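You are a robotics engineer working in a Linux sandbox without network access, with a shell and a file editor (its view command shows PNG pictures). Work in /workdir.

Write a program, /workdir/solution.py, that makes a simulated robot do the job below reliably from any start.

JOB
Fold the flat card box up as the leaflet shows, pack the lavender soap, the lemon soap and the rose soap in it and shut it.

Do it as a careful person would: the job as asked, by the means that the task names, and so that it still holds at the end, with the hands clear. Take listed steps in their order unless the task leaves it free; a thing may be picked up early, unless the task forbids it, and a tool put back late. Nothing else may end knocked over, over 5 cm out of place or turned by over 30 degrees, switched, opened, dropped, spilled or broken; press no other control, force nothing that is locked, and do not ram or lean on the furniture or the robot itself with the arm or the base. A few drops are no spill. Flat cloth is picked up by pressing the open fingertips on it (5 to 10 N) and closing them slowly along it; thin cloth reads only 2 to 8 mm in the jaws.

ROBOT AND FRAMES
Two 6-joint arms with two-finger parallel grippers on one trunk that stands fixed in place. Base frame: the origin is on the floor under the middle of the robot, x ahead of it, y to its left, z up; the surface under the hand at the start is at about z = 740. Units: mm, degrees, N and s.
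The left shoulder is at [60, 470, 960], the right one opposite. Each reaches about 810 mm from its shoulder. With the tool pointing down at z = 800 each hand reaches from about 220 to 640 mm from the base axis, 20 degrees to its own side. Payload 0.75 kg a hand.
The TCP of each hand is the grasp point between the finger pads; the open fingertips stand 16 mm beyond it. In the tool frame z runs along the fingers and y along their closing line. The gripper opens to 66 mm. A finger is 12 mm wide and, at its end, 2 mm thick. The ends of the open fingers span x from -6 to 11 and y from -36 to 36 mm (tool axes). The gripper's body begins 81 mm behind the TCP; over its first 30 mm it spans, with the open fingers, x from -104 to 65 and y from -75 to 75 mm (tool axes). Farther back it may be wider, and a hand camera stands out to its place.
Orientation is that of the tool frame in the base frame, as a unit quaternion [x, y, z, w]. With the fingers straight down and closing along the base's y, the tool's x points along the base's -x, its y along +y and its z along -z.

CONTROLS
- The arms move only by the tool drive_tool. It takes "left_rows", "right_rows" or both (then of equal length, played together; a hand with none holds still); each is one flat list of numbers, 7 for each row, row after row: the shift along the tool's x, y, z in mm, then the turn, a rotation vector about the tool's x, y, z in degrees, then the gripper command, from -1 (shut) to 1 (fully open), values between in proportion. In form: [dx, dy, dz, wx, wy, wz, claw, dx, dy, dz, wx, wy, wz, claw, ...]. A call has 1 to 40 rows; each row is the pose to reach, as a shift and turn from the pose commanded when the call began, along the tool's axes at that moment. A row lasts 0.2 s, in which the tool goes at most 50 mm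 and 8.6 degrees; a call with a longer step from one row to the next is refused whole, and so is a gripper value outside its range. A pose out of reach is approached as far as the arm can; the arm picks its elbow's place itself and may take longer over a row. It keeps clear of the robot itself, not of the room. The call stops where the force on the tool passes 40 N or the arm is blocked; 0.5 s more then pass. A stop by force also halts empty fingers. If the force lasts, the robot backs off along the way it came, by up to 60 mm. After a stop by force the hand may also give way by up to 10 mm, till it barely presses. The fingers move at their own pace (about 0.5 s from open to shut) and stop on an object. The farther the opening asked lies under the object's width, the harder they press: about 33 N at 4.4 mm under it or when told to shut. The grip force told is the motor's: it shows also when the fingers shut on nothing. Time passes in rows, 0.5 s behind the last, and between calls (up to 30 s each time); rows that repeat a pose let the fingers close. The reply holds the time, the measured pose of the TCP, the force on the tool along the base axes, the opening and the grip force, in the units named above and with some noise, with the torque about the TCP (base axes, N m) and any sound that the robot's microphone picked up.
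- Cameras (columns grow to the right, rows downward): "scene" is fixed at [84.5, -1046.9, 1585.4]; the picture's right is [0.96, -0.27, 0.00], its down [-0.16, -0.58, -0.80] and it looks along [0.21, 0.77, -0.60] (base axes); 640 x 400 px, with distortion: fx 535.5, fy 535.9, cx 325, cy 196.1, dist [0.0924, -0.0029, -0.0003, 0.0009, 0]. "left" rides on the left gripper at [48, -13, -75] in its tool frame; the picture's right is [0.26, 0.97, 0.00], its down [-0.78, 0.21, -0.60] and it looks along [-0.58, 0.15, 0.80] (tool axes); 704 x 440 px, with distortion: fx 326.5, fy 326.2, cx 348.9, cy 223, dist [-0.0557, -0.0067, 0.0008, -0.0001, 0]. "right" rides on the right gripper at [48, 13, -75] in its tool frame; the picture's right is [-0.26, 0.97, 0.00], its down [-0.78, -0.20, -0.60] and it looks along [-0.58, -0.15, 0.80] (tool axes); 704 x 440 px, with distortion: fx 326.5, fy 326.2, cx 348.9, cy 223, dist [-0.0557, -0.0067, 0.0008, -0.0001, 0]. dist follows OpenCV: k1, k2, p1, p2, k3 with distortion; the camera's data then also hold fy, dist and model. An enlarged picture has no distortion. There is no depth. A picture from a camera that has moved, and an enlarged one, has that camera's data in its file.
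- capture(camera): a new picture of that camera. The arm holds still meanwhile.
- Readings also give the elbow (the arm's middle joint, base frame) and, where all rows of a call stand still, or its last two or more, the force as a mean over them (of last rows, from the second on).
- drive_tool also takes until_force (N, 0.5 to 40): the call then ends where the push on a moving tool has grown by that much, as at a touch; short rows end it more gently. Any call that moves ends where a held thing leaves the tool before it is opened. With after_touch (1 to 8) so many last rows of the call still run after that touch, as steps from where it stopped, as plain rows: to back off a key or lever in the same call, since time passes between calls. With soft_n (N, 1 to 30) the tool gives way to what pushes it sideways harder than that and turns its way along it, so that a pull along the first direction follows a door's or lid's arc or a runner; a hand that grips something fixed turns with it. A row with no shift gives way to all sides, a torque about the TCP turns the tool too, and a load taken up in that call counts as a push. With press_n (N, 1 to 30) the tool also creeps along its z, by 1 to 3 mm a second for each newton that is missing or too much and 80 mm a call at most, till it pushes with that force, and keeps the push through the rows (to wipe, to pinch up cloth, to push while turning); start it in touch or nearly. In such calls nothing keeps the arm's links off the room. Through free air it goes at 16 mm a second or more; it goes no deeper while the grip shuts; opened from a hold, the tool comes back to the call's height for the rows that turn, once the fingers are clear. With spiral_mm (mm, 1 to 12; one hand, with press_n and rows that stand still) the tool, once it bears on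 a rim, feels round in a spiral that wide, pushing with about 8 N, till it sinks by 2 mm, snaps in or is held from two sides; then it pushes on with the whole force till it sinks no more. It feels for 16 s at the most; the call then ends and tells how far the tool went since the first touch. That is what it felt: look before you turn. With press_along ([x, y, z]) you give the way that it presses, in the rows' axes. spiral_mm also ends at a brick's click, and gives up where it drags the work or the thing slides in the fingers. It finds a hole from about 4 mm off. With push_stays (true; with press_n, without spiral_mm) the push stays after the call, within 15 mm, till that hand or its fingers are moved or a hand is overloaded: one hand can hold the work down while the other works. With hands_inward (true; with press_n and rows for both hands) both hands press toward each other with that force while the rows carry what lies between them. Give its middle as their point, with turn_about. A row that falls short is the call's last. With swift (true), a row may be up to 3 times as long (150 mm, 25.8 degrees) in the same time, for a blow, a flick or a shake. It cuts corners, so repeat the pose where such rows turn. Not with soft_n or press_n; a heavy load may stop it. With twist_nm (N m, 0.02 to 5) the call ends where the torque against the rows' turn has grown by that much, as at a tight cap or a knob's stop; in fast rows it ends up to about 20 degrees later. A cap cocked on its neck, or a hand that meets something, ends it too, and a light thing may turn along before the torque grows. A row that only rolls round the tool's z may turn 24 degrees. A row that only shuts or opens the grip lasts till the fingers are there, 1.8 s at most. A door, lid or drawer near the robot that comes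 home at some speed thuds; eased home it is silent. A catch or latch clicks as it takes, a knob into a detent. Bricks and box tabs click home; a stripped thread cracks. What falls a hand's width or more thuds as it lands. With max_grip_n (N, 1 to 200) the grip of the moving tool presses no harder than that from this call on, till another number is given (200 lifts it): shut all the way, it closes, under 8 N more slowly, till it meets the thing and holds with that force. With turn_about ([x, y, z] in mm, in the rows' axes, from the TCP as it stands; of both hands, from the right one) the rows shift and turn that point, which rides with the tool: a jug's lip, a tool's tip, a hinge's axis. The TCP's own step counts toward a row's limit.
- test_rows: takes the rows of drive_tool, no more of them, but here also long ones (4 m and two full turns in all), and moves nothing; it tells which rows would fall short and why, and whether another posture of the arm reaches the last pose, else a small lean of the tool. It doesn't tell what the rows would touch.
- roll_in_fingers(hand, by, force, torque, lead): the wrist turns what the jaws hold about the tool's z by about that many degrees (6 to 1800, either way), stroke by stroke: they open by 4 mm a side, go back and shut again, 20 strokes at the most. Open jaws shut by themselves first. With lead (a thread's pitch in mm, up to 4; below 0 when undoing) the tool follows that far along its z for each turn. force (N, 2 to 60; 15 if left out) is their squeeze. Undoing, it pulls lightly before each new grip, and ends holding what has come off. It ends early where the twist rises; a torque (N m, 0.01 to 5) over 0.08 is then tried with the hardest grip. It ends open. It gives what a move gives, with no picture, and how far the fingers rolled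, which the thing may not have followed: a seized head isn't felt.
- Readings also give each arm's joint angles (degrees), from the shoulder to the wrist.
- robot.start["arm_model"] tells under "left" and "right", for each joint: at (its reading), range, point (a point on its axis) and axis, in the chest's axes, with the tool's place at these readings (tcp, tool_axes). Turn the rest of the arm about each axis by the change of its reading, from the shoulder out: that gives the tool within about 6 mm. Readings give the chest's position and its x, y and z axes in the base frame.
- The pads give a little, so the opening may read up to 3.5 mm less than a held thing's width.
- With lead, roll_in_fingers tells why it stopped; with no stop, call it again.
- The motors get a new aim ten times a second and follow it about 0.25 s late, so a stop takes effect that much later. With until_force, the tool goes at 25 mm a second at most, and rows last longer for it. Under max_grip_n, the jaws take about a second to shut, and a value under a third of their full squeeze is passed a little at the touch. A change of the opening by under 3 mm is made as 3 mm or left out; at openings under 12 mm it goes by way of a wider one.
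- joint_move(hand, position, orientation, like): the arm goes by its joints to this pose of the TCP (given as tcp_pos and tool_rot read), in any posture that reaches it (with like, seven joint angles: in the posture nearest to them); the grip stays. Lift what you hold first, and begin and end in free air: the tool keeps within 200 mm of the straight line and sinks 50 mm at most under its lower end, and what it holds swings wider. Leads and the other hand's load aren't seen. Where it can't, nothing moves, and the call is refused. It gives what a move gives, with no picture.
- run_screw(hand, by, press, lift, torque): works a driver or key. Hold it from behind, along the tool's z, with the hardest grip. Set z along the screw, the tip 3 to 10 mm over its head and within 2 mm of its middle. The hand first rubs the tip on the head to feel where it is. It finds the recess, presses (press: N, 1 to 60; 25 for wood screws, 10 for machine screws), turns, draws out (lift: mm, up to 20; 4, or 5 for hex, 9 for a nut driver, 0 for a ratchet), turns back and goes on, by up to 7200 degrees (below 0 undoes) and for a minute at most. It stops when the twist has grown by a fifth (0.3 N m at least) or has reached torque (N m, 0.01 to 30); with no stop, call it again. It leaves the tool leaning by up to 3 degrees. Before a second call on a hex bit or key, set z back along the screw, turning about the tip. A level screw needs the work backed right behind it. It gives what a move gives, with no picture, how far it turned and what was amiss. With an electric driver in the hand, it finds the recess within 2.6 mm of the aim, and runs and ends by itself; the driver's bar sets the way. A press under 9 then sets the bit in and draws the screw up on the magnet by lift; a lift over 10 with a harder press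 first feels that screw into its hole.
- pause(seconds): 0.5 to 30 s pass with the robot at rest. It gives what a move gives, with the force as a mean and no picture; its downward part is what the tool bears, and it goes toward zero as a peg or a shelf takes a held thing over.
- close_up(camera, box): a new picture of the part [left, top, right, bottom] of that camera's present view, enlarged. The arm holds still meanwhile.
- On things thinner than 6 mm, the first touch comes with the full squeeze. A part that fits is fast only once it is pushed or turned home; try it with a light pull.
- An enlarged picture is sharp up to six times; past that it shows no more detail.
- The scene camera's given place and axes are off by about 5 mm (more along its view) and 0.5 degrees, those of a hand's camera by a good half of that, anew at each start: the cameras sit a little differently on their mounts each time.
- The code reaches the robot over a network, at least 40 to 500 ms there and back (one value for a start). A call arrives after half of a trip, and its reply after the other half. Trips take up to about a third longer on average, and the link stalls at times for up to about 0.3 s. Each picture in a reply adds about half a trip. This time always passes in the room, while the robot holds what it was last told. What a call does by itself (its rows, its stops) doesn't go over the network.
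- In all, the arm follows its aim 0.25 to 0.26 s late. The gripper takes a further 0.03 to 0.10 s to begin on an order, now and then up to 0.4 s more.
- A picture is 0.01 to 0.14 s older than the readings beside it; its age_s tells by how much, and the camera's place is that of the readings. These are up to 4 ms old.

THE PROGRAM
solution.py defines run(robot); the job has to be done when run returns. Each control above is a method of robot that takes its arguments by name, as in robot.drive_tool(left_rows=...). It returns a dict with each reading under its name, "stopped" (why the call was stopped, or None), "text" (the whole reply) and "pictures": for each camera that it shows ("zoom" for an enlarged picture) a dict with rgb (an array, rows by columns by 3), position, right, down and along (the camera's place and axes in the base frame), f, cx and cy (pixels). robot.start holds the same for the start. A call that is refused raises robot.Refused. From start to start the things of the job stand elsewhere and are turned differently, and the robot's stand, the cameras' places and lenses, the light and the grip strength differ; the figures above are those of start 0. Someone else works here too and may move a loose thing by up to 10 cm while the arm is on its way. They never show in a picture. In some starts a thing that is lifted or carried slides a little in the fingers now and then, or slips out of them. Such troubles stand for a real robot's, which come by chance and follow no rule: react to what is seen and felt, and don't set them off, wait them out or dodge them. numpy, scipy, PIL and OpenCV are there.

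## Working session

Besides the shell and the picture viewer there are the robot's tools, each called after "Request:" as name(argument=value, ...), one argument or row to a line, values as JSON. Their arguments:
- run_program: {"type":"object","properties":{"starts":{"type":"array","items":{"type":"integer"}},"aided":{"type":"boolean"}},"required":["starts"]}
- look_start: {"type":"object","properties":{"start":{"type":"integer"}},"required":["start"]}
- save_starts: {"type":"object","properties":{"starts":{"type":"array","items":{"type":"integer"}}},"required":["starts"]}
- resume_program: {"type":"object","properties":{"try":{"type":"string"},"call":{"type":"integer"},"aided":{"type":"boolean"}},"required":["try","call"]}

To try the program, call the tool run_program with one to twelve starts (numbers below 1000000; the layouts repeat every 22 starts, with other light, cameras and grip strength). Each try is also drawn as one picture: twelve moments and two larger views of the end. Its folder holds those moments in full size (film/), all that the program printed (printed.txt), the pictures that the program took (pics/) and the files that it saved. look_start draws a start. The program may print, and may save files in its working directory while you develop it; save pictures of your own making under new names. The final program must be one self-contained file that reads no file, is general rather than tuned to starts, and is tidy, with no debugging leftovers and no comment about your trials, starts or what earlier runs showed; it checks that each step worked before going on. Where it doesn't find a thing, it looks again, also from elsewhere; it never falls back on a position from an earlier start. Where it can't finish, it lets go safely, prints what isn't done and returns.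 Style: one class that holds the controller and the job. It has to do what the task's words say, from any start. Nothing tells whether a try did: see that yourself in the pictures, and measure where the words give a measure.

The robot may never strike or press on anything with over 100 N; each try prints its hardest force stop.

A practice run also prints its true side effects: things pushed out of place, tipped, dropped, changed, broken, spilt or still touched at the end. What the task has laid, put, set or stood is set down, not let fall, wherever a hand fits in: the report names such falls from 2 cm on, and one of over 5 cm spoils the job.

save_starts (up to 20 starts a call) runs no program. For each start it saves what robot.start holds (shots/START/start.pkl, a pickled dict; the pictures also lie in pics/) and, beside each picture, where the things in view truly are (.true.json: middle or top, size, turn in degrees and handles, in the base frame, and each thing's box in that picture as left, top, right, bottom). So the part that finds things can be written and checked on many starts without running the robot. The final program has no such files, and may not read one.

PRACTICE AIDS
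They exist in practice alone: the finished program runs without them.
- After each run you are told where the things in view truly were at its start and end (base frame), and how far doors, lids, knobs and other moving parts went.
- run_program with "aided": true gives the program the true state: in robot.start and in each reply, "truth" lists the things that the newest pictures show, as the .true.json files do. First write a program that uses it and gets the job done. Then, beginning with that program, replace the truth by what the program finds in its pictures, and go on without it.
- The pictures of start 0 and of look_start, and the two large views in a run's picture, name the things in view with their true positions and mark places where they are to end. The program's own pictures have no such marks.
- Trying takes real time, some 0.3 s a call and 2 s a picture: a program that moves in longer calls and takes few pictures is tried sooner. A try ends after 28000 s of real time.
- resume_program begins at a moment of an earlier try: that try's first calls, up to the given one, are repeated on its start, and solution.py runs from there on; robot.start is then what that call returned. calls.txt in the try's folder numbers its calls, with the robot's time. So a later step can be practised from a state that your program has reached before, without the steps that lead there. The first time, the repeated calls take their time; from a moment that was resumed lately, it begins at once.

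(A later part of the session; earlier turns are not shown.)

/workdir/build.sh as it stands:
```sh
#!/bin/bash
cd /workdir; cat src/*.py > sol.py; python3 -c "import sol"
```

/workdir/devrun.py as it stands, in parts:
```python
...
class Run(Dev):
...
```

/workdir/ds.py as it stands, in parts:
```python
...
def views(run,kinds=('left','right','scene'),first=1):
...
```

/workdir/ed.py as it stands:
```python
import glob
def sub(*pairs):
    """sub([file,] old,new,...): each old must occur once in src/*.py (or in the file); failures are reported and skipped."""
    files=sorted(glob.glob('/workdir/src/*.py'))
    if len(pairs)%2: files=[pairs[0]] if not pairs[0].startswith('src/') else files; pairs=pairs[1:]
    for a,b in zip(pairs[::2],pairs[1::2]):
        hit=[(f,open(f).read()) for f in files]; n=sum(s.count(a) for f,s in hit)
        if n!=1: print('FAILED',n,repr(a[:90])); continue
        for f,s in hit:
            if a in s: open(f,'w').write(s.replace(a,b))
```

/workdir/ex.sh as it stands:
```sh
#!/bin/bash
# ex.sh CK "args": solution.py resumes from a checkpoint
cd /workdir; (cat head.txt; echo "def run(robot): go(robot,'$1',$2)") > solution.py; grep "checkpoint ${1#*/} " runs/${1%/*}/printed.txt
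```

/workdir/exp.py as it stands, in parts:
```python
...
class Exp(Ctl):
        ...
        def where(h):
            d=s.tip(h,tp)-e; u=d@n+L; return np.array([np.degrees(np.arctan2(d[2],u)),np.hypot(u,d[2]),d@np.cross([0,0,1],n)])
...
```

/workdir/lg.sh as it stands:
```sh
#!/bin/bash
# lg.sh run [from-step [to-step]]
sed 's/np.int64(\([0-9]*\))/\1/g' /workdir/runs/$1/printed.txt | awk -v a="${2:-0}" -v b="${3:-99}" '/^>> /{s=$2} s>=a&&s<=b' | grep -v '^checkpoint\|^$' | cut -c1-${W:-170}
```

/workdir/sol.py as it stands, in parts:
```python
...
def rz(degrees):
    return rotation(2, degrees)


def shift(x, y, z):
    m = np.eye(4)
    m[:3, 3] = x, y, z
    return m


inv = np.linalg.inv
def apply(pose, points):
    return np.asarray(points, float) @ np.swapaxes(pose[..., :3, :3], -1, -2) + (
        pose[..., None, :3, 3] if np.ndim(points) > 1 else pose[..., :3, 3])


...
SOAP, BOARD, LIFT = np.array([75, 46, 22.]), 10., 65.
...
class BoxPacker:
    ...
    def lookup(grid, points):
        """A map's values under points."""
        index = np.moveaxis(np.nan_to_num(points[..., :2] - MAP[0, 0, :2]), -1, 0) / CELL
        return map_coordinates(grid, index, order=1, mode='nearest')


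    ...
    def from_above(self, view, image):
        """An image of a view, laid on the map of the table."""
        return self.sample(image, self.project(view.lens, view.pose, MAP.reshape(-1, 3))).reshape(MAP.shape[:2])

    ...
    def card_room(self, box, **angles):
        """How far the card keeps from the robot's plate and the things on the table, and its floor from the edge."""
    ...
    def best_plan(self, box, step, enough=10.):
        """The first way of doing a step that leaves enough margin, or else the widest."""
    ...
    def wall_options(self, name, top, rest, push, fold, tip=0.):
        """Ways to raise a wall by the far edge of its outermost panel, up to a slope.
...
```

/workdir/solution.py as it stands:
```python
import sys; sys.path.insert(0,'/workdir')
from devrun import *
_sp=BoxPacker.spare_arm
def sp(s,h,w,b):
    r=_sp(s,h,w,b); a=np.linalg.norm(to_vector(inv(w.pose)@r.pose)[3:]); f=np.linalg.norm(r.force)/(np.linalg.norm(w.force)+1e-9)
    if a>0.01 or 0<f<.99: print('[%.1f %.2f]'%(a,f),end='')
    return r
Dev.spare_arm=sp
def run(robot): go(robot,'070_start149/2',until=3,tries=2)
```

Request:
resume_program(
  try="070_start138",
  call=70,
  aided=true,
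)

```text
start 138: the program ran to its end; ended at 305 s after 61 calls; force stops 1, the hardest at 40 N; side effects: none; picture: runs/075_start138/film.png
truly, at the start (base frame, mm): flat card box middle [268.0, -198.0, 741.0], turned 135.0 degrees; lavender soap middle [416.0, 95.0, 761.0], turned -129.0 degrees; flat card box inside top [267.0, -199.0, 743.0], turned 135.0 degrees; lemon soap middle [475.0, 41.0, 761.0], turned -134.0 degrees; rose soap middle [534.0, -13.0, 761.0], turned -128.0 degrees; flat card box left side middle [350.0, -280.0, 741.0], turned to 0.0 degrees (shut 90.0, open 0.0); flat card box left front ear middle [437.0, -193.0, 741.0], turned to -0.0 degrees (shut 90.0, open 0.0); flat card box right front ear middle [273.0, -30.0, 741.0], turned to -0.0 degrees (shut 90.0, open 0.0); soap board middle [475.0, 41.0, 745.0], turned -132.0 degrees; flat card box left back ear middle [265.0, -365.0, 741.0], turned to 0.0 degrees (shut 90.0, open 0.0); flat card box inner wall middle [392.0, -74.0, 741.0], turned to 0.0 degrees (shut 90.0, open 0.0); flat card box wall top middle [373.0, -93.0, 741.0], turned to -0.0 degrees (shut 90.0, open 0.0); flat card box front wall middle [354.0, -113.0, 741.0], turned to -0.0 degrees (shut 90.0, open 0.0); flat card box back wall middle [183.0, -284.0, 741.0], turned to -0.0 degrees (shut 90.0, open 0.0); flat card box right side middle [187.0, -116.0, 741.0], turned to 0.0 degrees (shut 90.0, open 0.0); card box leaflet middle [631.0, -501.0, 873.0], turned -139.0 degrees
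truly, at the end (base frame, mm): flat card box middle [355.0, -215.0, 741.0], turned 147.0 degrees; lavender soap middle [416.0, 95.0, 761.0], turned -129.0 degrees; flat card box inside top [354.0, -216.0, 743.0], turned 147.0 degrees; lemon soap middle [475.0, 41.0, 761.0], turned -134.0 degrees; rose soap middle [534.0, -13.0, 761.0], turned -128.0 degrees; flat card box left back ear middle [382.0, -369.0, 766.0], turned to -36.2 degrees (shut 90.0, open 0.0); flat card box left lid wing middle [314.0, -473.0, 742.0], turned to 0.0 degrees (shut 90.0, open 0.0); flat card box lid middle [227.0, -413.0, 742.0], turned to -0.0 degrees (shut 90.0, open 0.0); flat card box back wall middle [290.0, -316.0, 742.0], turned to 0.0 degrees (shut 90.0, open 0.0); flat card box left side middle [431.0, -264.0, 766.0], turned to 91.7 degrees (shut 90.0, open 0.0); flat card box lid flap middle [167.0, -506.0, 741.0], turned to 0.0 degrees (shut 90.0, open 0.0); card box leaflet middle [631.0, -501.0, 873.0], turned -139.0 degrees; flat card box right back ear middle [204.0, -256.0, 765.0], turned to -29.5 degrees (shut 90.0, open 0.0); flat card box right lid wing middle [136.0, -358.0, 742.0], turned to 0.2 degrees (shut 90.0, open 0.0); flat card box right side middle [278.0, -165.0, 766.0], turned to 90.1 degrees (shut 90.0, open 0.0); flat card box left front ear middle [509.0, -175.0, 766.0], turned to -36.2 degrees (shut 90.0, open 0.0)
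truly, parts that move: flat card box left side turns from 90 (shut) to 0 (open) degrees: 0 at the start, 0 to 91.9 on the way, 91.7 at the end; flat card box left front ear turns from 90 (shut) to 0 (open) degrees: -0 at the start, -36.3 to -0 on the way, -36.2 at the end; flat card box right front ear turns from 90 (shut) to 0 (open) degrees: -0 at the start, -56.9 to 0.3 on the way, -29.5 at the end; flat card box left back ear turns from 90 (shut) to 0 (open) degrees: 0 at the start, -36.3 to 0 on the way, -36.2 at the end; flat card box inner wall turns from 90 (shut) to 0 (open) degrees: 0 at the start, 0 to 0 on the way, -0 at the end; flat card box wall top turns from 90 (shut) to 0 (open) degrees: -0 at the start, -0 to -0 on the way, -0 at the end; flat card box front wall turns from 90 (shut) to 0 (open) degrees: -0 at the start, -0 to 0.3 on the way, 0.1 at the end; flat card box back wall turns from 90 (shut) to 0 (open) degrees: -0 at the start, -0.4 to 0.1 on the way, 0 at the end
>> 2 raise a side real 0 cpu 1
carry right [ 355. -220.] -33.361846525590906
   fit [244, 244, 244] {} [-2.8 -1.3 -0. ]
  ['s-'] m 9 left hold [19. 64.  3.] tilt 21 k [-119.   80.    2.] q [ 68.  65.  39.  -4.  71. -54.] call 78
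   fit [203, 203, 203] {} [1.4 1.6 0.2]
[0.0 0.70][0.0 0.75][0.3 0.75][0.5 0.75][0.5 0.72][0.0 0.70] 26:12/4/11[0.0 0.75][0.0 0.75][0.0 0.70][0.0 0.75][0.3 0.75][0.3 0.72]  ! 218.6 stopped in row 4 (left hand): the force on the tool passed its limit at 40 N (the readings are from after the stop); the commanded pose is now the measured one {}

Trouble: stopped in row 4 (left hand): the force on the tool passed its limit at 40 N (the readings are from after the stop); the commanded pose is now the measured one
 T! [354.0, -216.0, 741.0] -33.0 tilt 0 s+ 92 fe+ -36 be+ -36
 M! [ 354.  -218.9  744.6  -33.2] s+ 92 fe+ -36 be+ -36 t 218.6 call 93
   fit [181, 181, 181, 181] {'s-': -1} [ 2.5  1.6 -0.3]
  ['s-'] m 10 left hold [19. 64.  3.] tilt 26 k [-119.   80.    2.] q [ 68.  64.  40.  -4.  70. 125.] call 101
   fit [164, 164, 164] {} [-2.8  0.5  0.3]
[0.0 0.62][0.0 0.65][0.4 0.65][0.6 0.65][0.0 0.62][0.0 0.62] 26:9/3/26[0.0 0.65][0.0 0.65][0.0 0.62][0.0 0.65][0.4 0.65][0.4 0.62] 14:5/4/31[0.0 0.60] 34:9/7/21[0.0 0.65] 54:-9/5/20[2.3 1.00] 76:-9/2/8 102:-5/-0/17 129:-2/-1/18 156:8/2/33 156:4/4/26
   fit [95, 94, 79, 80] {'s-': 92} [ 1.2 -1.9 -0.3]
 T [355.0, -215.0, 741.0] -33.0 tilt 0 s+ 92 s- 90 fe+ -36 fe- -30 be+ -36 be- -30
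 M [ 354.9 -219.2  744.6  -33.4] s+ 92 s- 92 fe+ -36 fe- -36 be+ -36 be- -36 t 289.8 call 127
checkpoint 3 call 127 t 289.8
DONE
 T! [355.0, -215.0, 741.0] -33.0 tilt 0 s+ 92 s- 90 fe+ -36 fe- -30 be+ -36 be- -30
 M! [ 354.9 -219.2  744.6  -33.4] s+ 92 s- 92 fe+ -36 fe- -36 be+ -36 be- -36 t 289.8 call 128
end t 305.1 real 303
```

```bash
cd /workdir && ./ex.sh 070_start149/2 "until=3,tries=2"
```

```text
checkpoint 2 call 70 t 152.0
```

Request:
resume_program(
  try="070_start149",
  call=70,
  aided=true,
)

```text
start 149: the program ran to its end; ended at 246 s after 38 calls; force stops 0; side effects: none; picture: runs/076_start149/film.png
truly, at the start (base frame, mm): flat card box middle [268.0, -198.0, 741.0], turned 135.0 degrees; lavender soap middle [432.0, 108.0, 761.0], turned -126.0 degrees; flat card box inside top [267.0, -199.0, 743.0], turned 135.0 degrees; lemon soap middle [494.0, 57.0, 761.0], turned -131.0 degrees; rose soap middle [556.0, 7.0, 761.0], turned -125.0 degrees; flat card box left side middle [350.0, -280.0, 741.0], turned to 0.0 degrees (shut 90.0, open 0.0); flat card box left front ear middle [437.0, -193.0, 741.0], turned to -0.0 degrees (shut 90.0, open 0.0); flat card box left back ear middle [265.0, -365.0, 741.0], turned to 0.0 degrees (shut 90.0, open 0.0); card box leaflet middle [504.0, -558.0, 873.0], turned -123.0 degrees; flat card box right front ear middle [273.0, -30.0, 741.0], turned to -0.0 degrees (shut 90.0, open 0.0); flat card box front wall middle [354.0, -113.0, 741.0], turned to -0.0 degrees (shut 90.0, open 0.0); flat card box wall top middle [373.0, -93.0, 741.0], turned to -0.0 degrees (shut 90.0, open 0.0); flat card box back wall middle [183.0, -284.0, 741.0], turned to -0.0 degrees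 (shut 90.0, open 0.0); flat card box inner wall middle [392.0, -74.0, 741.0], turned to 0.0 degrees (shut 90.0, open 0.0); soap board middle [494.0, 57.0, 745.0], turned -129.0 degrees; flat card box right side middle [187.0, -116.0, 741.0], turned to 0.0 degrees (shut 90.0, open 0.0)
truly, at the end (base frame, mm): flat card box middle [357.0, -190.0, 741.0], turned 147.0 degrees; lavender soap middle [432.0, 108.0, 761.0], turned -126.0 degrees; flat card box inside top [356.0, -191.0, 743.0], turned 147.0 degrees; lemon soap middle [494.0, 57.0, 761.0], turned -131.0 degrees; rose soap middle [556.0, 7.0, 761.0], turned -125.0 degrees; card box leaflet middle [504.0, -558.0, 873.0], turned -123.0 degrees; flat card box left back ear middle [384.0, -344.0, 766.0], turned to -34.6 degrees (shut 90.0, open 0.0); flat card box left lid wing middle [316.0, -448.0, 742.0], turned to 0.0 degrees (shut 90.0, open 0.0); flat card box lid middle [229.0, -388.0, 741.0], turned to 0.0 degrees (shut 90.0, open 0.0); flat card box back wall middle [292.0, -291.0, 741.0], turned to -0.0 degrees (shut 90.0, open 0.0); flat card box left side middle [433.0, -239.0, 766.0], turned to 91.2 degrees (shut 90.0, open 0.0); flat card box lid flap middle [169.0, -481.0, 741.0], turned to -0.0 degrees (shut 90.0, open 0.0); flat card box right back ear middle [205.0, -229.0, 766.0], turned to -35.4 degrees (shut 90.0, open 0.0); flat card box right lid wing middle [138.0, -333.0, 742.0], turned to 0.0 degrees (shut 90.0, open 0.0); flat card box right side middle [281.0, -140.0, 766.0], turned to 91.6 degrees (shut 90.0, open 0.0); flat card box left front ear middle [510.0, -148.0, 766.0], turned to -31.7 degrees (shut 90.0, open 0.0)
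truly, parts that move: flat card box left side turns from 90 (shut) to 0 (open) degrees: 0 at the start, 0 to 156.6 on the way, 91.2 at the end; flat card box left front ear turns from 90 (shut) to 0 (open) degrees: -0 at the start, -59.5 to -0 on the way, -31.7 at the end; flat card box left back ear turns from 90 (shut) to 0 (open) degrees: 0 at the start, -64.9 to 0 on the way, -34.6 at the end; flat card box right front ear turns from 90 (shut) to 0 (open) degrees: -0 at the start, -67.2 to 0.3 on the way, -35.4 at the end; flat card box front wall turns from 90 (shut) to 0 (open) degrees: -0 at the start, -0 to 0.3 on the way, 0.1 at the end; flat card box wall top turns from 90 (shut) to 0 (open) degrees: -0 at the start, -0 to -0 on the way, -0 at the end; flat card box back wall turns from 90 (shut) to 0 (open) degrees: -0 at the start, -0.3 to -0 on the way, -0 at the end; flat card box inner wall turns from 90 (shut) to 0 (open) degrees: 0 at the start, 0 to 0 on the way, -0 at the end
>> 2 raise a side real 0 cpu 1
carry right [ 355. -200.] -33.47781934501963
   fit [196, 196, 196] {} [-1.7  2.4  0.1]
  ['s-'] m 10 left hold [19. 64.  3.] tilt 19 k [-119.   80.    2.] q [ 67.  59.  52.  -4.  64. -55.] call 78
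   fit [175, 177, 177] {} [3.4 2.2 0.3]
[0.0 0.77][0.0 0.85][0.5 0.85][0.9 0.82][1.1 0.77][0.0 0.72] 26:13/4/19[0.0 0.80][0.0 0.82][0.0 0.77][0.0 0.85][0.5 0.85][0.7 0.77] 14:3/5/35[2.0 0.72] 34:7/7/32[4.0 0.85] 54:-12/4/15[4.0 1.00] 76:-10/1/21 102:-4/-1/13 129:-1/-2/19 156:8/2/34 156:3/4/26
   fit [98, 98, 98, 98] {'s-': 92} [-1.5 -1.6 -0.2]
 T [357.0, -190.0, 741.0] -33.0 tilt 0 s+ 91 s- 92 fe+ -32 fe- -35 be+ -35 be- -35
 M [ 356.7 -197.7  739.3  -33.2] s+ 92 s- 92 fe+ -36 fe- -36 be+ -36 be- -36 t 232.0 call 104
checkpoint 3 call 104 t 232.0
DONE
 T! [357.0, -190.0, 741.0] -33.0 tilt 0 s+ 91 s- 92 fe+ -32 fe- -35 be+ -35 be- -35
 M! [ 356.7 -197.7  739.3  -33.2] s+ 92 s- 92 fe+ -36 fe- -36 be+ -36 be- -36 t 232.0 call 105
end t 246.0 real 178
```

```bash
cd /workdir && cat dryjob.py drysoap.py ds.py; ls *.pkl v/*.pkl 2>/dev/null | head -40
```

```text
"""Whole job against a kinematic stand-in (perfect folds), to find planning failures. usage: dryjob.py start [dx dy]"""
import sys,os,json; sys.path.insert(0,'/workdir')
from feas import *
import devj
class Refused(Exception): pass
class Fake:
    Refused=Refused
    def __init__(s): s.start={'time_s':0}; s.t=0; s.j=None; s.log=[0]
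    def reply(s):
        s.log.append(0)
        r={'time_s':round(s.t,1),'stopped':None,'pictures':{}}
        for h in HANDS:
            q=s.j.aim[h]; M=s.j.fk(h,q); r[h+'_joint angles']=list(np.insert(q,2,0)); r[h+'_tcp_pos']=M[:3,3]; r[h+'_tool_rot']=Rotation.from_matrix(M[:3,:3]).as_quat(); r[h+'_contact_force']=[0,0,0]; r[h+'_opening']=45 if s.j.gap[h]==36 else s.j.gap[h]; r[h+'_grip_force']=0
        return r
    def drive_tool(s,**k): s.t+=.9+.2*max(len(k.get(h+'_rows',[])) for h in HANDS)/7; return s.reply()
    def joint_move(s,**k): return s.reply()
    def pause(s,seconds): s.t+=seconds; return s.reply()
class Dry(Dev):
    def capture(s,c): s.robot.t+=.5
    def locate(s,v,h=()): return True
    def check_grip(s,*a): s.clicks=2
    def note(s,*a): pass
    def see_soap(s,v,name):
        s.soaps.setdefault(name,s.lastsoap); return True
    def seek_soap(s,name): s.lastsoap=s.soaps[name]; Dev.seek_soap(s,name)
    def perform(s,p): print(p.hinges,end=' '); descr(s,p); Dev.perform(s,p)
    def get_bearings(s): pass
    def attempt(s,step,tries=3):
        t=time.time(); print('>>',getattr(step,'args',None) or step.__name__); r=Dev.attempt(s,step,tries); print('   cpu %.1f t %.0f'%(time.time()-t,s.robot.t),s.pose()); return r
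def true_soaps(st):
    t=json.load(open(f'/workdir/shots/{st}/pics/000_scene.true.json')); t=t if isinstance(t,list) else t['things']
    return {x['name'].split()[0]:shift(*x['centre'][:2],774.)@rz(x['yaw']) for x in t if x['name'].endswith(' soap')},[x for x in t if x['name']=='flat card box'][0]
def make(base,st=None):
    f=Fake(); j=Dry.restore(f,f'027_start{base}/cal'); f.j=j; j.holding={}; fixmap(j); j.clicks=0; j.watched=False; j.order=list(HUES)
    a,b=j.lookup(j.tall,apply(j.box,[0,-85,0])+np.multiply.outer([100,-100],np.eye(2,3))); j.lean=.47*np.r_[unit(b-a),0]
    j.soaps,b=true_soaps(st or base); j.box=shift(*b['centre'][:2],j.box[2,3])@rz(b['yaw']+180)
    top=cv2.fillConvexPoly(np.zeros(j.room.shape,np.uint8),cv2.convexHull(np.argwhere(j.room>0)[:,::-1].astype(np.int32)),1)>0
    j.top,j.room=distance_map(~top),distance_map(top&(j.room<0)&(MAP[...,0]>186)); j.folded=set(); j.doubtful=(); return j
if __name__=='__main__':
    make(*map(int,sys.argv[1:])).do_job()
from dryjob import *
import io,contextlib
BASE={**dict.fromkeys((0,3,4,5,14,21),4),**dict.fromkeys((1,2,8,9,13,16,18,19,20),1),**dict.fromkeys((6,7,10,11,12,15,17),6)}
def load(st):
    j=make(BASE[st],st); soaps=j.soaps
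    j.__dict__.update(pickle.load(open(f'/workdir/v/dry{BASE[st]}.pkl','rb'))); j.soaps=soaps
    # the board of this start
    t=list(soaps.values()); mid=t[1][:3,3]; ax=unit(t[2][:3,3]-t[0][:3,3]); d=MAP-mid
    board=(abs(d@ax)<125)&(abs(d@np.cross(ax,UP))<55)
    j.room=distance_map(board|(j.tall<0)); return j
_f=Dry.fetch_soap
def f(s,n):
    p=s.soap_plan(s.box,n)
    print('fetch',n,s.soaps[n][:3,3],'margin %.1f'%p.margin,p.hand,p.hold[:2,3] if p.hand else '','tilt %.0f'%np.degrees(np.arccos(-p.keys[0][2,2])) if p.hand else ''); _f(s,n)
Dry.fetch_soap=f
def work(st):
    out=io.StringIO()
    with contextlib.redirect_stdout(out):
        j=load(st); print('=== start',st)
        ok=j.attempt(j.pack_soaps,1) and j.attempt(j.shut,1); print('OK' if ok else 'FAIL')
if __name__=='__main__':
    import multiprocessing as mp
    with mp.Pool(2) as p:
        for t in p.imap(work,eval(sys.argv[1])): print('\n'.join(l[:110] for l in t.split('\n') if l and not l.startswith('>>')),flush=True)
"""Views of a run as the program had them, with the truth."""
from devrun import *
import tools,glob,json
class R0: start={}
def views(run,kinds=('left','right','scene'),first=1):
    log=pickle.load(open(f'/workdir/runs/{run}/log.pkl','rb'))
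    cks=sorted((pickle.load(open(f,'rb')) for f in glob.glob(f'/workdir/runs/{run}/[0-9]*.pkl')),key=lambda d:d['calls'])
    files=[f for f in sorted(glob.glob(f'/workdir/runs/{run}/pics/*.png')) if not f.split('/')[-1].startswith('000')]
    k=0; base=cks[0]['calls']-0 if False else 0
    for i,(n,a,r) in enumerate(log):
        if n not in('capture','close_up'): continue
        f=files[k]; k+=1; cam=a['camera']
        if n=='close_up' or cam not in kinds: continue
        past=[c for c in cks if c['calls']<=i]
        if len(past)<first: continue
        j=Run.__new__(Run); j.__dict__.update(pickle.loads(pickle.dumps(past[-1] if past else cks[0])))
        pic=dict(r['pictures'][cam]); pic['rgb']=cv2.imread(f)[:,:,::-1].copy()
        class RB:
            def capture(s,camera): return {'pictures':{cam:pic}}
        j.robot=RB(); v=j.capture(cam)
        t={x['name'].replace('flat card box','').strip():x for x in r.get('truth',[])}
        yield i,f,cam,j,v,t
def true_soaps(t): return {k.split()[0]:shift(*v['centre'][:2],v['centre'][2]+11)@rz(v['yaw']) for k,v in t.items() if k.endswith(' soap')}
cal1.pkl
v/dry1.pkl
v/dry4.pkl
v/dry6.pkl
```

```bash
cd /workdir && cat > /tmp/a.py <<'EOF'
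import sys; sys.path.insert(0,'/workdir')
from devrun import *
def load(ck):
    j=Run.__new__(Run); j.__dict__.update(pickle.load(open(f'/workdir/runs/{ck}.pkl','rb'))); return j
for s in (138,149,139):
    j=load(f'070_start{s}/2'); j.holding={}
    name='side-'; ears=['front ear-','back ear-']
    step=Step(j.wall_options(name,156,90,14,5.5),[name,*ears],[name]); res=[]
    for x,y,t in product(range(280,400,15),range(-260,-120,20),range(-93,-10,12)):
        g=shift(x,y,j.box[2,3])@rz(t); c=j.card_room(g)
        if c>6:
            p=j.best_plan(g,step)
            if p.margin>3: res.append((round(j.ik(p.hand,g@p.keys[5].pose)[2]),x,y,t,round(c),round(p.margin),p.hand[0],round(j.ik(OTHER[p.hand],g@p.hold)[2])))
    print(s,sorted(res)[::-1][:9])
EOF
export OMP_NUM_THREADS=1 OPENBLAS_NUM_THREADS=1; time python3 /tmp/a.py
```

```text
138 [(50, 355, -200, -33, 6, 6, 'l', 90), (50, 355, -200, -45, 16, 7, 'l', 95), (44, 370, -200, -81, 8, 8, 'l', 119), (39, 355, -220, -45, 30, 7, 'l', 108), (38, 355, -200, -81, 10, 8, 'l', 126), (38, 355, -220, -33, 22, 10, 'l', 114), (35, 370, -220, -33, 14, 5, 'l', 96)]
149 [(60, 355, -180, -33, 10, 10, 'l', 90), (50, 355, -200, -33, 25, 10, 'l', 95), (50, 355, -200, -45, 27, 7, 'l', 83), (47, 370, -200, -33, 14, 10, 'l', 95), (46, 370, -200, -45, 16, 10, 'l', 99), (44, 370, -200, -81, 20, 9, 'l', 127), (43, 355, -180, -45, 12, 7, 'l', 105), (43, 355, -200, -57, 20, 8, 'l', 95), (41, 385, -200, -45, 8, 8, 'l', 98)]
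139 [(50, 355, -200, -33, 10, 10, 'l', 91), (50, 355, -200, -45, 19, 7, 'l', 95), (46, 370, -200, -45, 12, 10, 'l', 96), (44, 370, -200, -81, 13, 10, 'l', 131), (43, 355, -200, -57, 14, 8, 'l', 83), (40, 355, -200, -81, 14, 9, 'l', 95), (40, 355, -220, -33, 25, 10, 'l', 110), (39, 355, -220, -45, 37, 7, 'l', 108), (38, 340, -220, -81, 13, 5, 'l', 128)]
real	1m53.017s
user	1m41.730s
sys	0m4.329s
```

```bash
cd /workdir && cat > /tmp/e.py <<'EOF'
from ed import sub
sub('''        """The margins that keys leave; low fingertips need the bare table under them."""
''','''        """The margins that keys leave; low fingertips need the bare table under them, and a hard push a bent elbow."""
''',
'''        return q, commanded, np.minimum(margins, np.maximum(ground, tips[..., 2] - box[2, 3] - BOARD)).min(1)
''','''        loaded = (commanded + self.offset[hand] - q)[..., 1] < -.55
        margins = np.minimum(margins, np.where(loaded, np.maximum((q[..., 2] - 22) / 4.5, 4.1), np.inf))
        return q, commanded, np.minimum(margins, np.maximum(ground, tips[..., 2] - box[2, 3] - BOARD)).min(1)
''')
EOF
python3 /tmp/e.py; ./build.sh; cat > /tmp/a.py <<'EOF'
import sys; sys.path.insert(0,'/workdir')
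from devrun import *
import glob
for d in sorted(glob.glob('/workdir/runs/070_*')):
    j=Run.__new__(Run); j.__dict__.update(pickle.load(open(d+'/1.pkl','rb')))
    log=pickle.load(open(d+'/log.pkl','rb')); t={x['name']:x for x in log[0][2]['truth']}
    b=t['flat card box']; B=shift(*b['centre'][:2],0)@rz(b['yaw']+180); M=j.box.copy(); M[2,3]=0
    s=t['soap board']; S=M@inv(B)@shift(*s['centre'][:2],0)@rz(s['yaw']); 
    sz=np.array(s['size'][:2])/2
    pts=apply(S,[(x*sz[0],y*sz[1],0) for x,y in ((1,1),(1,0),(1,-1),(0,-1),(-1,-1),(-1,0),(-1,1),(0,1))])
    print(d[-3:],s['size'],j.lookup(j.room,pts),(pts[:,0]+pts[:,1]).round(),'soaps',len(j.soaps))
EOF
python3 /tmp/a.py; ./lg.sh 070_start139 3 14 | grep -v "fit\| M " | cut -c1-150
```

```text
132 [110.0, 250.0, 10.0] [11.2  5.1  5.3 -5.2  6.5  9.   9.7 -6.6] [685. 546. 407. 454. 502. 642. 781. 733.] soaps 3
133 [110.0, 250.0, 10.0] [ 35.   35.9  40.7  -4.3  -3.2 -32.   -0.3   2.2] [578. 574. 570. 648. 726. 730. 734. 656.] soaps 3
134 [110.0, 250.0, 10.0] [18.8 10.1 18.1 -4.9  3.2 -9.7  3.5 -3.6] [615. 621. 627. 705. 782. 777. 771. 693.] soaps 3
135 [110.0, 250.0, 10.0] [ 16.5  -1.2   6.2 -11.5  13.3  12.1  21.3  10.1] [722. 585. 447. 496. 545. 682. 820. 771.] soaps 3
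138 [110.0, 250.0, 10.0] [19.6 15.  19.1 -3.1 -4.3 -7.5 10.5  5.5] [442. 434. 426. 504. 582. 589. 597. 519.] soaps 3
139 [110.0, 250.0, 10.0] [25.3  9.8 14.  -8.9 -3.2 -4.6 15.2  8.4] [438. 457. 475. 553. 630. 611. 592. 515.] soaps 3
>> 3 turn in an ear real 449 cpu 18
  ['fe+'] m 10 right hold [-60. 165.   3.] tilt 17 k [ 91. 126.  32.] q [37. 39. 84. -4. 55. 50.] call 103
 T [365.0, -210.0, 742.0] -34.0 tilt 0 s+ 92 s- 90 fe+ 88 fe- -31 be+ -39 be- -31 iw 1
>> 4 turn in an ear real 558 cpu 20
  ['be+'] m 10 right hold [-60. 167.   3.] tilt 17 k [ 109. -120.   33.] q [ 28.  18. 125.  -5.  36.  83.] call 117
 T [364.0, -210.0, 742.0] -34.0 tilt 0 s+ 92 s- 90 fe+ 88 fe- -31 be+ 89 be- -31 iw 1
>> 5 turn in an ear real 650 cpu 21
carry right [ 385. -240.] -46.77650753903203
carry right [ 400. -240.] -46.627900903284704
  ['be-'] m 4 right hold [-60. 165.   3.] tilt 35 k [-110. -120.   33.] q [  41.   16.  128.    4.   36. -112.] call 139
 T [406.0, -233.0, 742.0] -45.0 tilt 0 s- 91 fe+ 88 fe- -31 be+ 89 be- 90 fw -2 iw 2
>> 6 turn in an ear real 805 cpu 30
carry right [ 310. -160.] -21.88117384486976
  ['fe-'] m 10 left hold [ -30. -120.    3.] tilt 35 k [-100.  124.   33.] q [66. 62. 40.  2. 80. 22.] call 158
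 T [321.0, -152.0, 741.0] -22.0 tilt 0 s- 91 fe+ 88 fe- 89 be+ 89 be- 90
>> 7 raise the front wall real 920 cpu 32
  ['fw'] m 10 left hold [-60. -34.   3.] tilt 21 k [-75. 177.   2.] q [  57.   44.   83.    6.   51. -150.] call 169
 4:2/1/14 10:-7/-1/7 10:-6/-2/7 10:0/-2/15 10:1/-2/16 10:-0/-2/16 10:1/-2/17 10:-0/-2/18
 T [323.0, -151.0, 741.0] -23.0 tilt 0 s+ 92 s- 91 fe+ 88 fe- 89 be+ 89 be- 90 fw 44 wt 19 iw 1
>> 8 roll the inner wall over real 1047 cpu 35
  ['fw', 'wt', 'iw'] m 10 left hold [  0. -60.   3.] tilt 5 k [-40. 120.  73.] q [  64.   64.   39.    0.   77. -140.] call 196
 12:-4/-2/18 13:-3/-2/16 14:-1/-2/11 22:-1/-2/18 45:-2/-2/9
 T [324.0, -150.0, 741.0] -23.0 tilt 0 s+ 91 s- 91 fe+ 90 fe- 90 be+ 89 be- 90 fw 90 wt 70 iw 108
>> 9 click its tabs home real 1143 cpu 36
  [] m 10 left hold [  1. -63.   3.] tilt 5 k [ 0. 93. 14.] q [  64.   58.   52.  -11.   59. -134.] call 214
  ! 580.2 None {'heard': 'click, click'}
 T [324.0, -150.0, 741.0] -23.0 tilt 0 s+ 91 s- 91 fe+ 90 fe- 90 be+ 89 be- 90 fw 90 wt 81 iw 98
>> 10 raise the back wall real 1193 cpu 37
carry left [340. -60.] 0.39245479621697393
  ['bw'] m 10 right hold [-0. 93. 20.] tilt 0 k [   0. -337.   13.] q [44.  4. 94.  6. 76. 45.] call 235
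 1:-5/-2/7 2:-2/-2/6 2:-1/-2/7 2:2/-1/9 2:0/-1/9 2:0/-1/11 2:0/-1/10 2:-1/-1/11
 T [333.0, -64.0, 741.0] -1.0 tilt 0 s+ 91 s- 90 fe+ 90 fe- 90 be- 90 fw 90 wt 82 iw 99 flap 1
>> 11 fold a wing of the lid real 1349 cpu 41
carry left [340. -60.] 10.745720347923967
  ['bw', 'w-'] m 4 right hold [-0. 93. 20.] tilt 0 k [-114. -245.  137.] q [ 18.   2. 122.  25.  69. 112.] call 263
 T [344.0, -57.0, 741.0] 10.0 tilt 0 s+ 91 s- 90 fe+ 90 fe- 90 be+ 89 be- 89 fw 90 wt 82 iw 99 flap -6
>> 12 fold a wing of the lid real 1478 cpu 45
Trouble: there is no place for the box where the hands can work on it
 T! [344.0, -57.0, 741.0] 10.0 tilt 0 s+ 91 s- 90 fe+ 90 fe- 90 be+ 89 be- 89 fw 90 wt 82 iw 99 flap -6
 M! [344.6 -62.  742.9   8.7] s+ 94 s- 92 fe+ 90 fe- 90 be+ 90 be- 90 fw 90 wt 90 iw 90 bw 34 lid 5 w- 90 flap 1 t 719.8 call 276
Trouble: there is no place for the box where the hands can work on it
 T! [344.0, -57.0, 741.0] 10.0 tilt 0 s+ 91 s- 90 be+ 89 be- 89 wt 81 bw 30 lid 10 w- 90 flap -6
 M! [342.2 -61.6 742.9   9. ] s+ 94 s- 92 fe+ 90 fe- 90 be+ 90 be- 90 fw 90 wt 90 iw 90 bw 34 lid 5 w- 90 flap 1 t 743.2 call 282
Trouble: there is no place for the box where the hands can work on it
FAILED fold a wing of the lid
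 T! [344.0, -57.0, 741.0] 10.0 tilt 0 s+ 91 s- 90 be+ 89 be- 89 wt 81 bw 30 lid 10 w- 90 flap -6
 M! [338.1 -64.7 742.9   8.9] s+ 94 s- 92 fe+ 90 fe- 90 be+ 90 be- 90 fw 90 wt 90 iw 90 bw 34 lid 5 w- 90 flap 1 t 754.5 call 286
end t 763.0 real 1554Traceback (most recent call last):
  File "/tmp/a.py", line 8, in <module>
    s=t['soap board']; S=M@inv(B)@shift(*s['centre'][:2],0)@rz(s['yaw']);
      ~^^^^^^^^^^^^^^
KeyError: 'soap board'
```

```bash
cd /workdir && cat > /tmp/a.py <<'EOF'
import sys; sys.path.insert(0,'/workdir')
from ds import *
run=sys.argv[1]
log=pickle.load(open(f'/workdir/runs/{run}/log.pkl','rb'))
T={}
for n,k,r in log[:45]:
    for x in r.get('truth',[]): T.setdefault(x['name'],x)
ims=[]
for i,f,cam,j,v,t in views(run,first=0):
    if i>40: break
    b=T['flat card box']; B=shift(*b['centre'][:2],0)@rz(b['yaw']+180); M=j.box.copy(); M[2,3]=0
    s=T['soap board']; S=(M@inv(B) if cam!='scene' else np.eye(4))@shift(*s['centre'][:2],0)@rz(s['yaw'])
    im=np.stack([j.from_above(v,v.rgb[...,c]) for c in (2,1,0)],-1); tb=j.from_above(v,v.table)>.9; im[tb]=im[tb]*.5+[128,0,0]
    im=cv2.resize(im.astype(np.uint8),None,fx=3,fy=3,interpolation=0)
    pts=(apply(S,[(55,125,0),(55,-125,0),(-55,-125,0),(-55,125,0)])[:,:2]-MAP[0,0,:2])/CELL*3+1
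    cv2.polylines(im,[pts[:,::-1].round().astype(np.int32)],True,(0,0,255),1)
    c=pts.mean(0).astype(int); im=np.pad(im,((200,200),(200,200),(0,0)))[c[0]+60:c[0]+340,c[1]+60:c[1]+340][::-1,::-1].copy(); cv2.putText(im,f'{i}{cam[0]}',(3,14),0,.5,(255,255,255)); ims.append(im)
while len(ims)%4: ims.append(ims[0]*0)
cv2.imwrite('v/s.png',np.vstack([np.hstack(ims[k:k+4]) for k in range(0,len(ims),4)]))
EOF
python3 /tmp/a.py 070_start133
```

```text
(no output)
```

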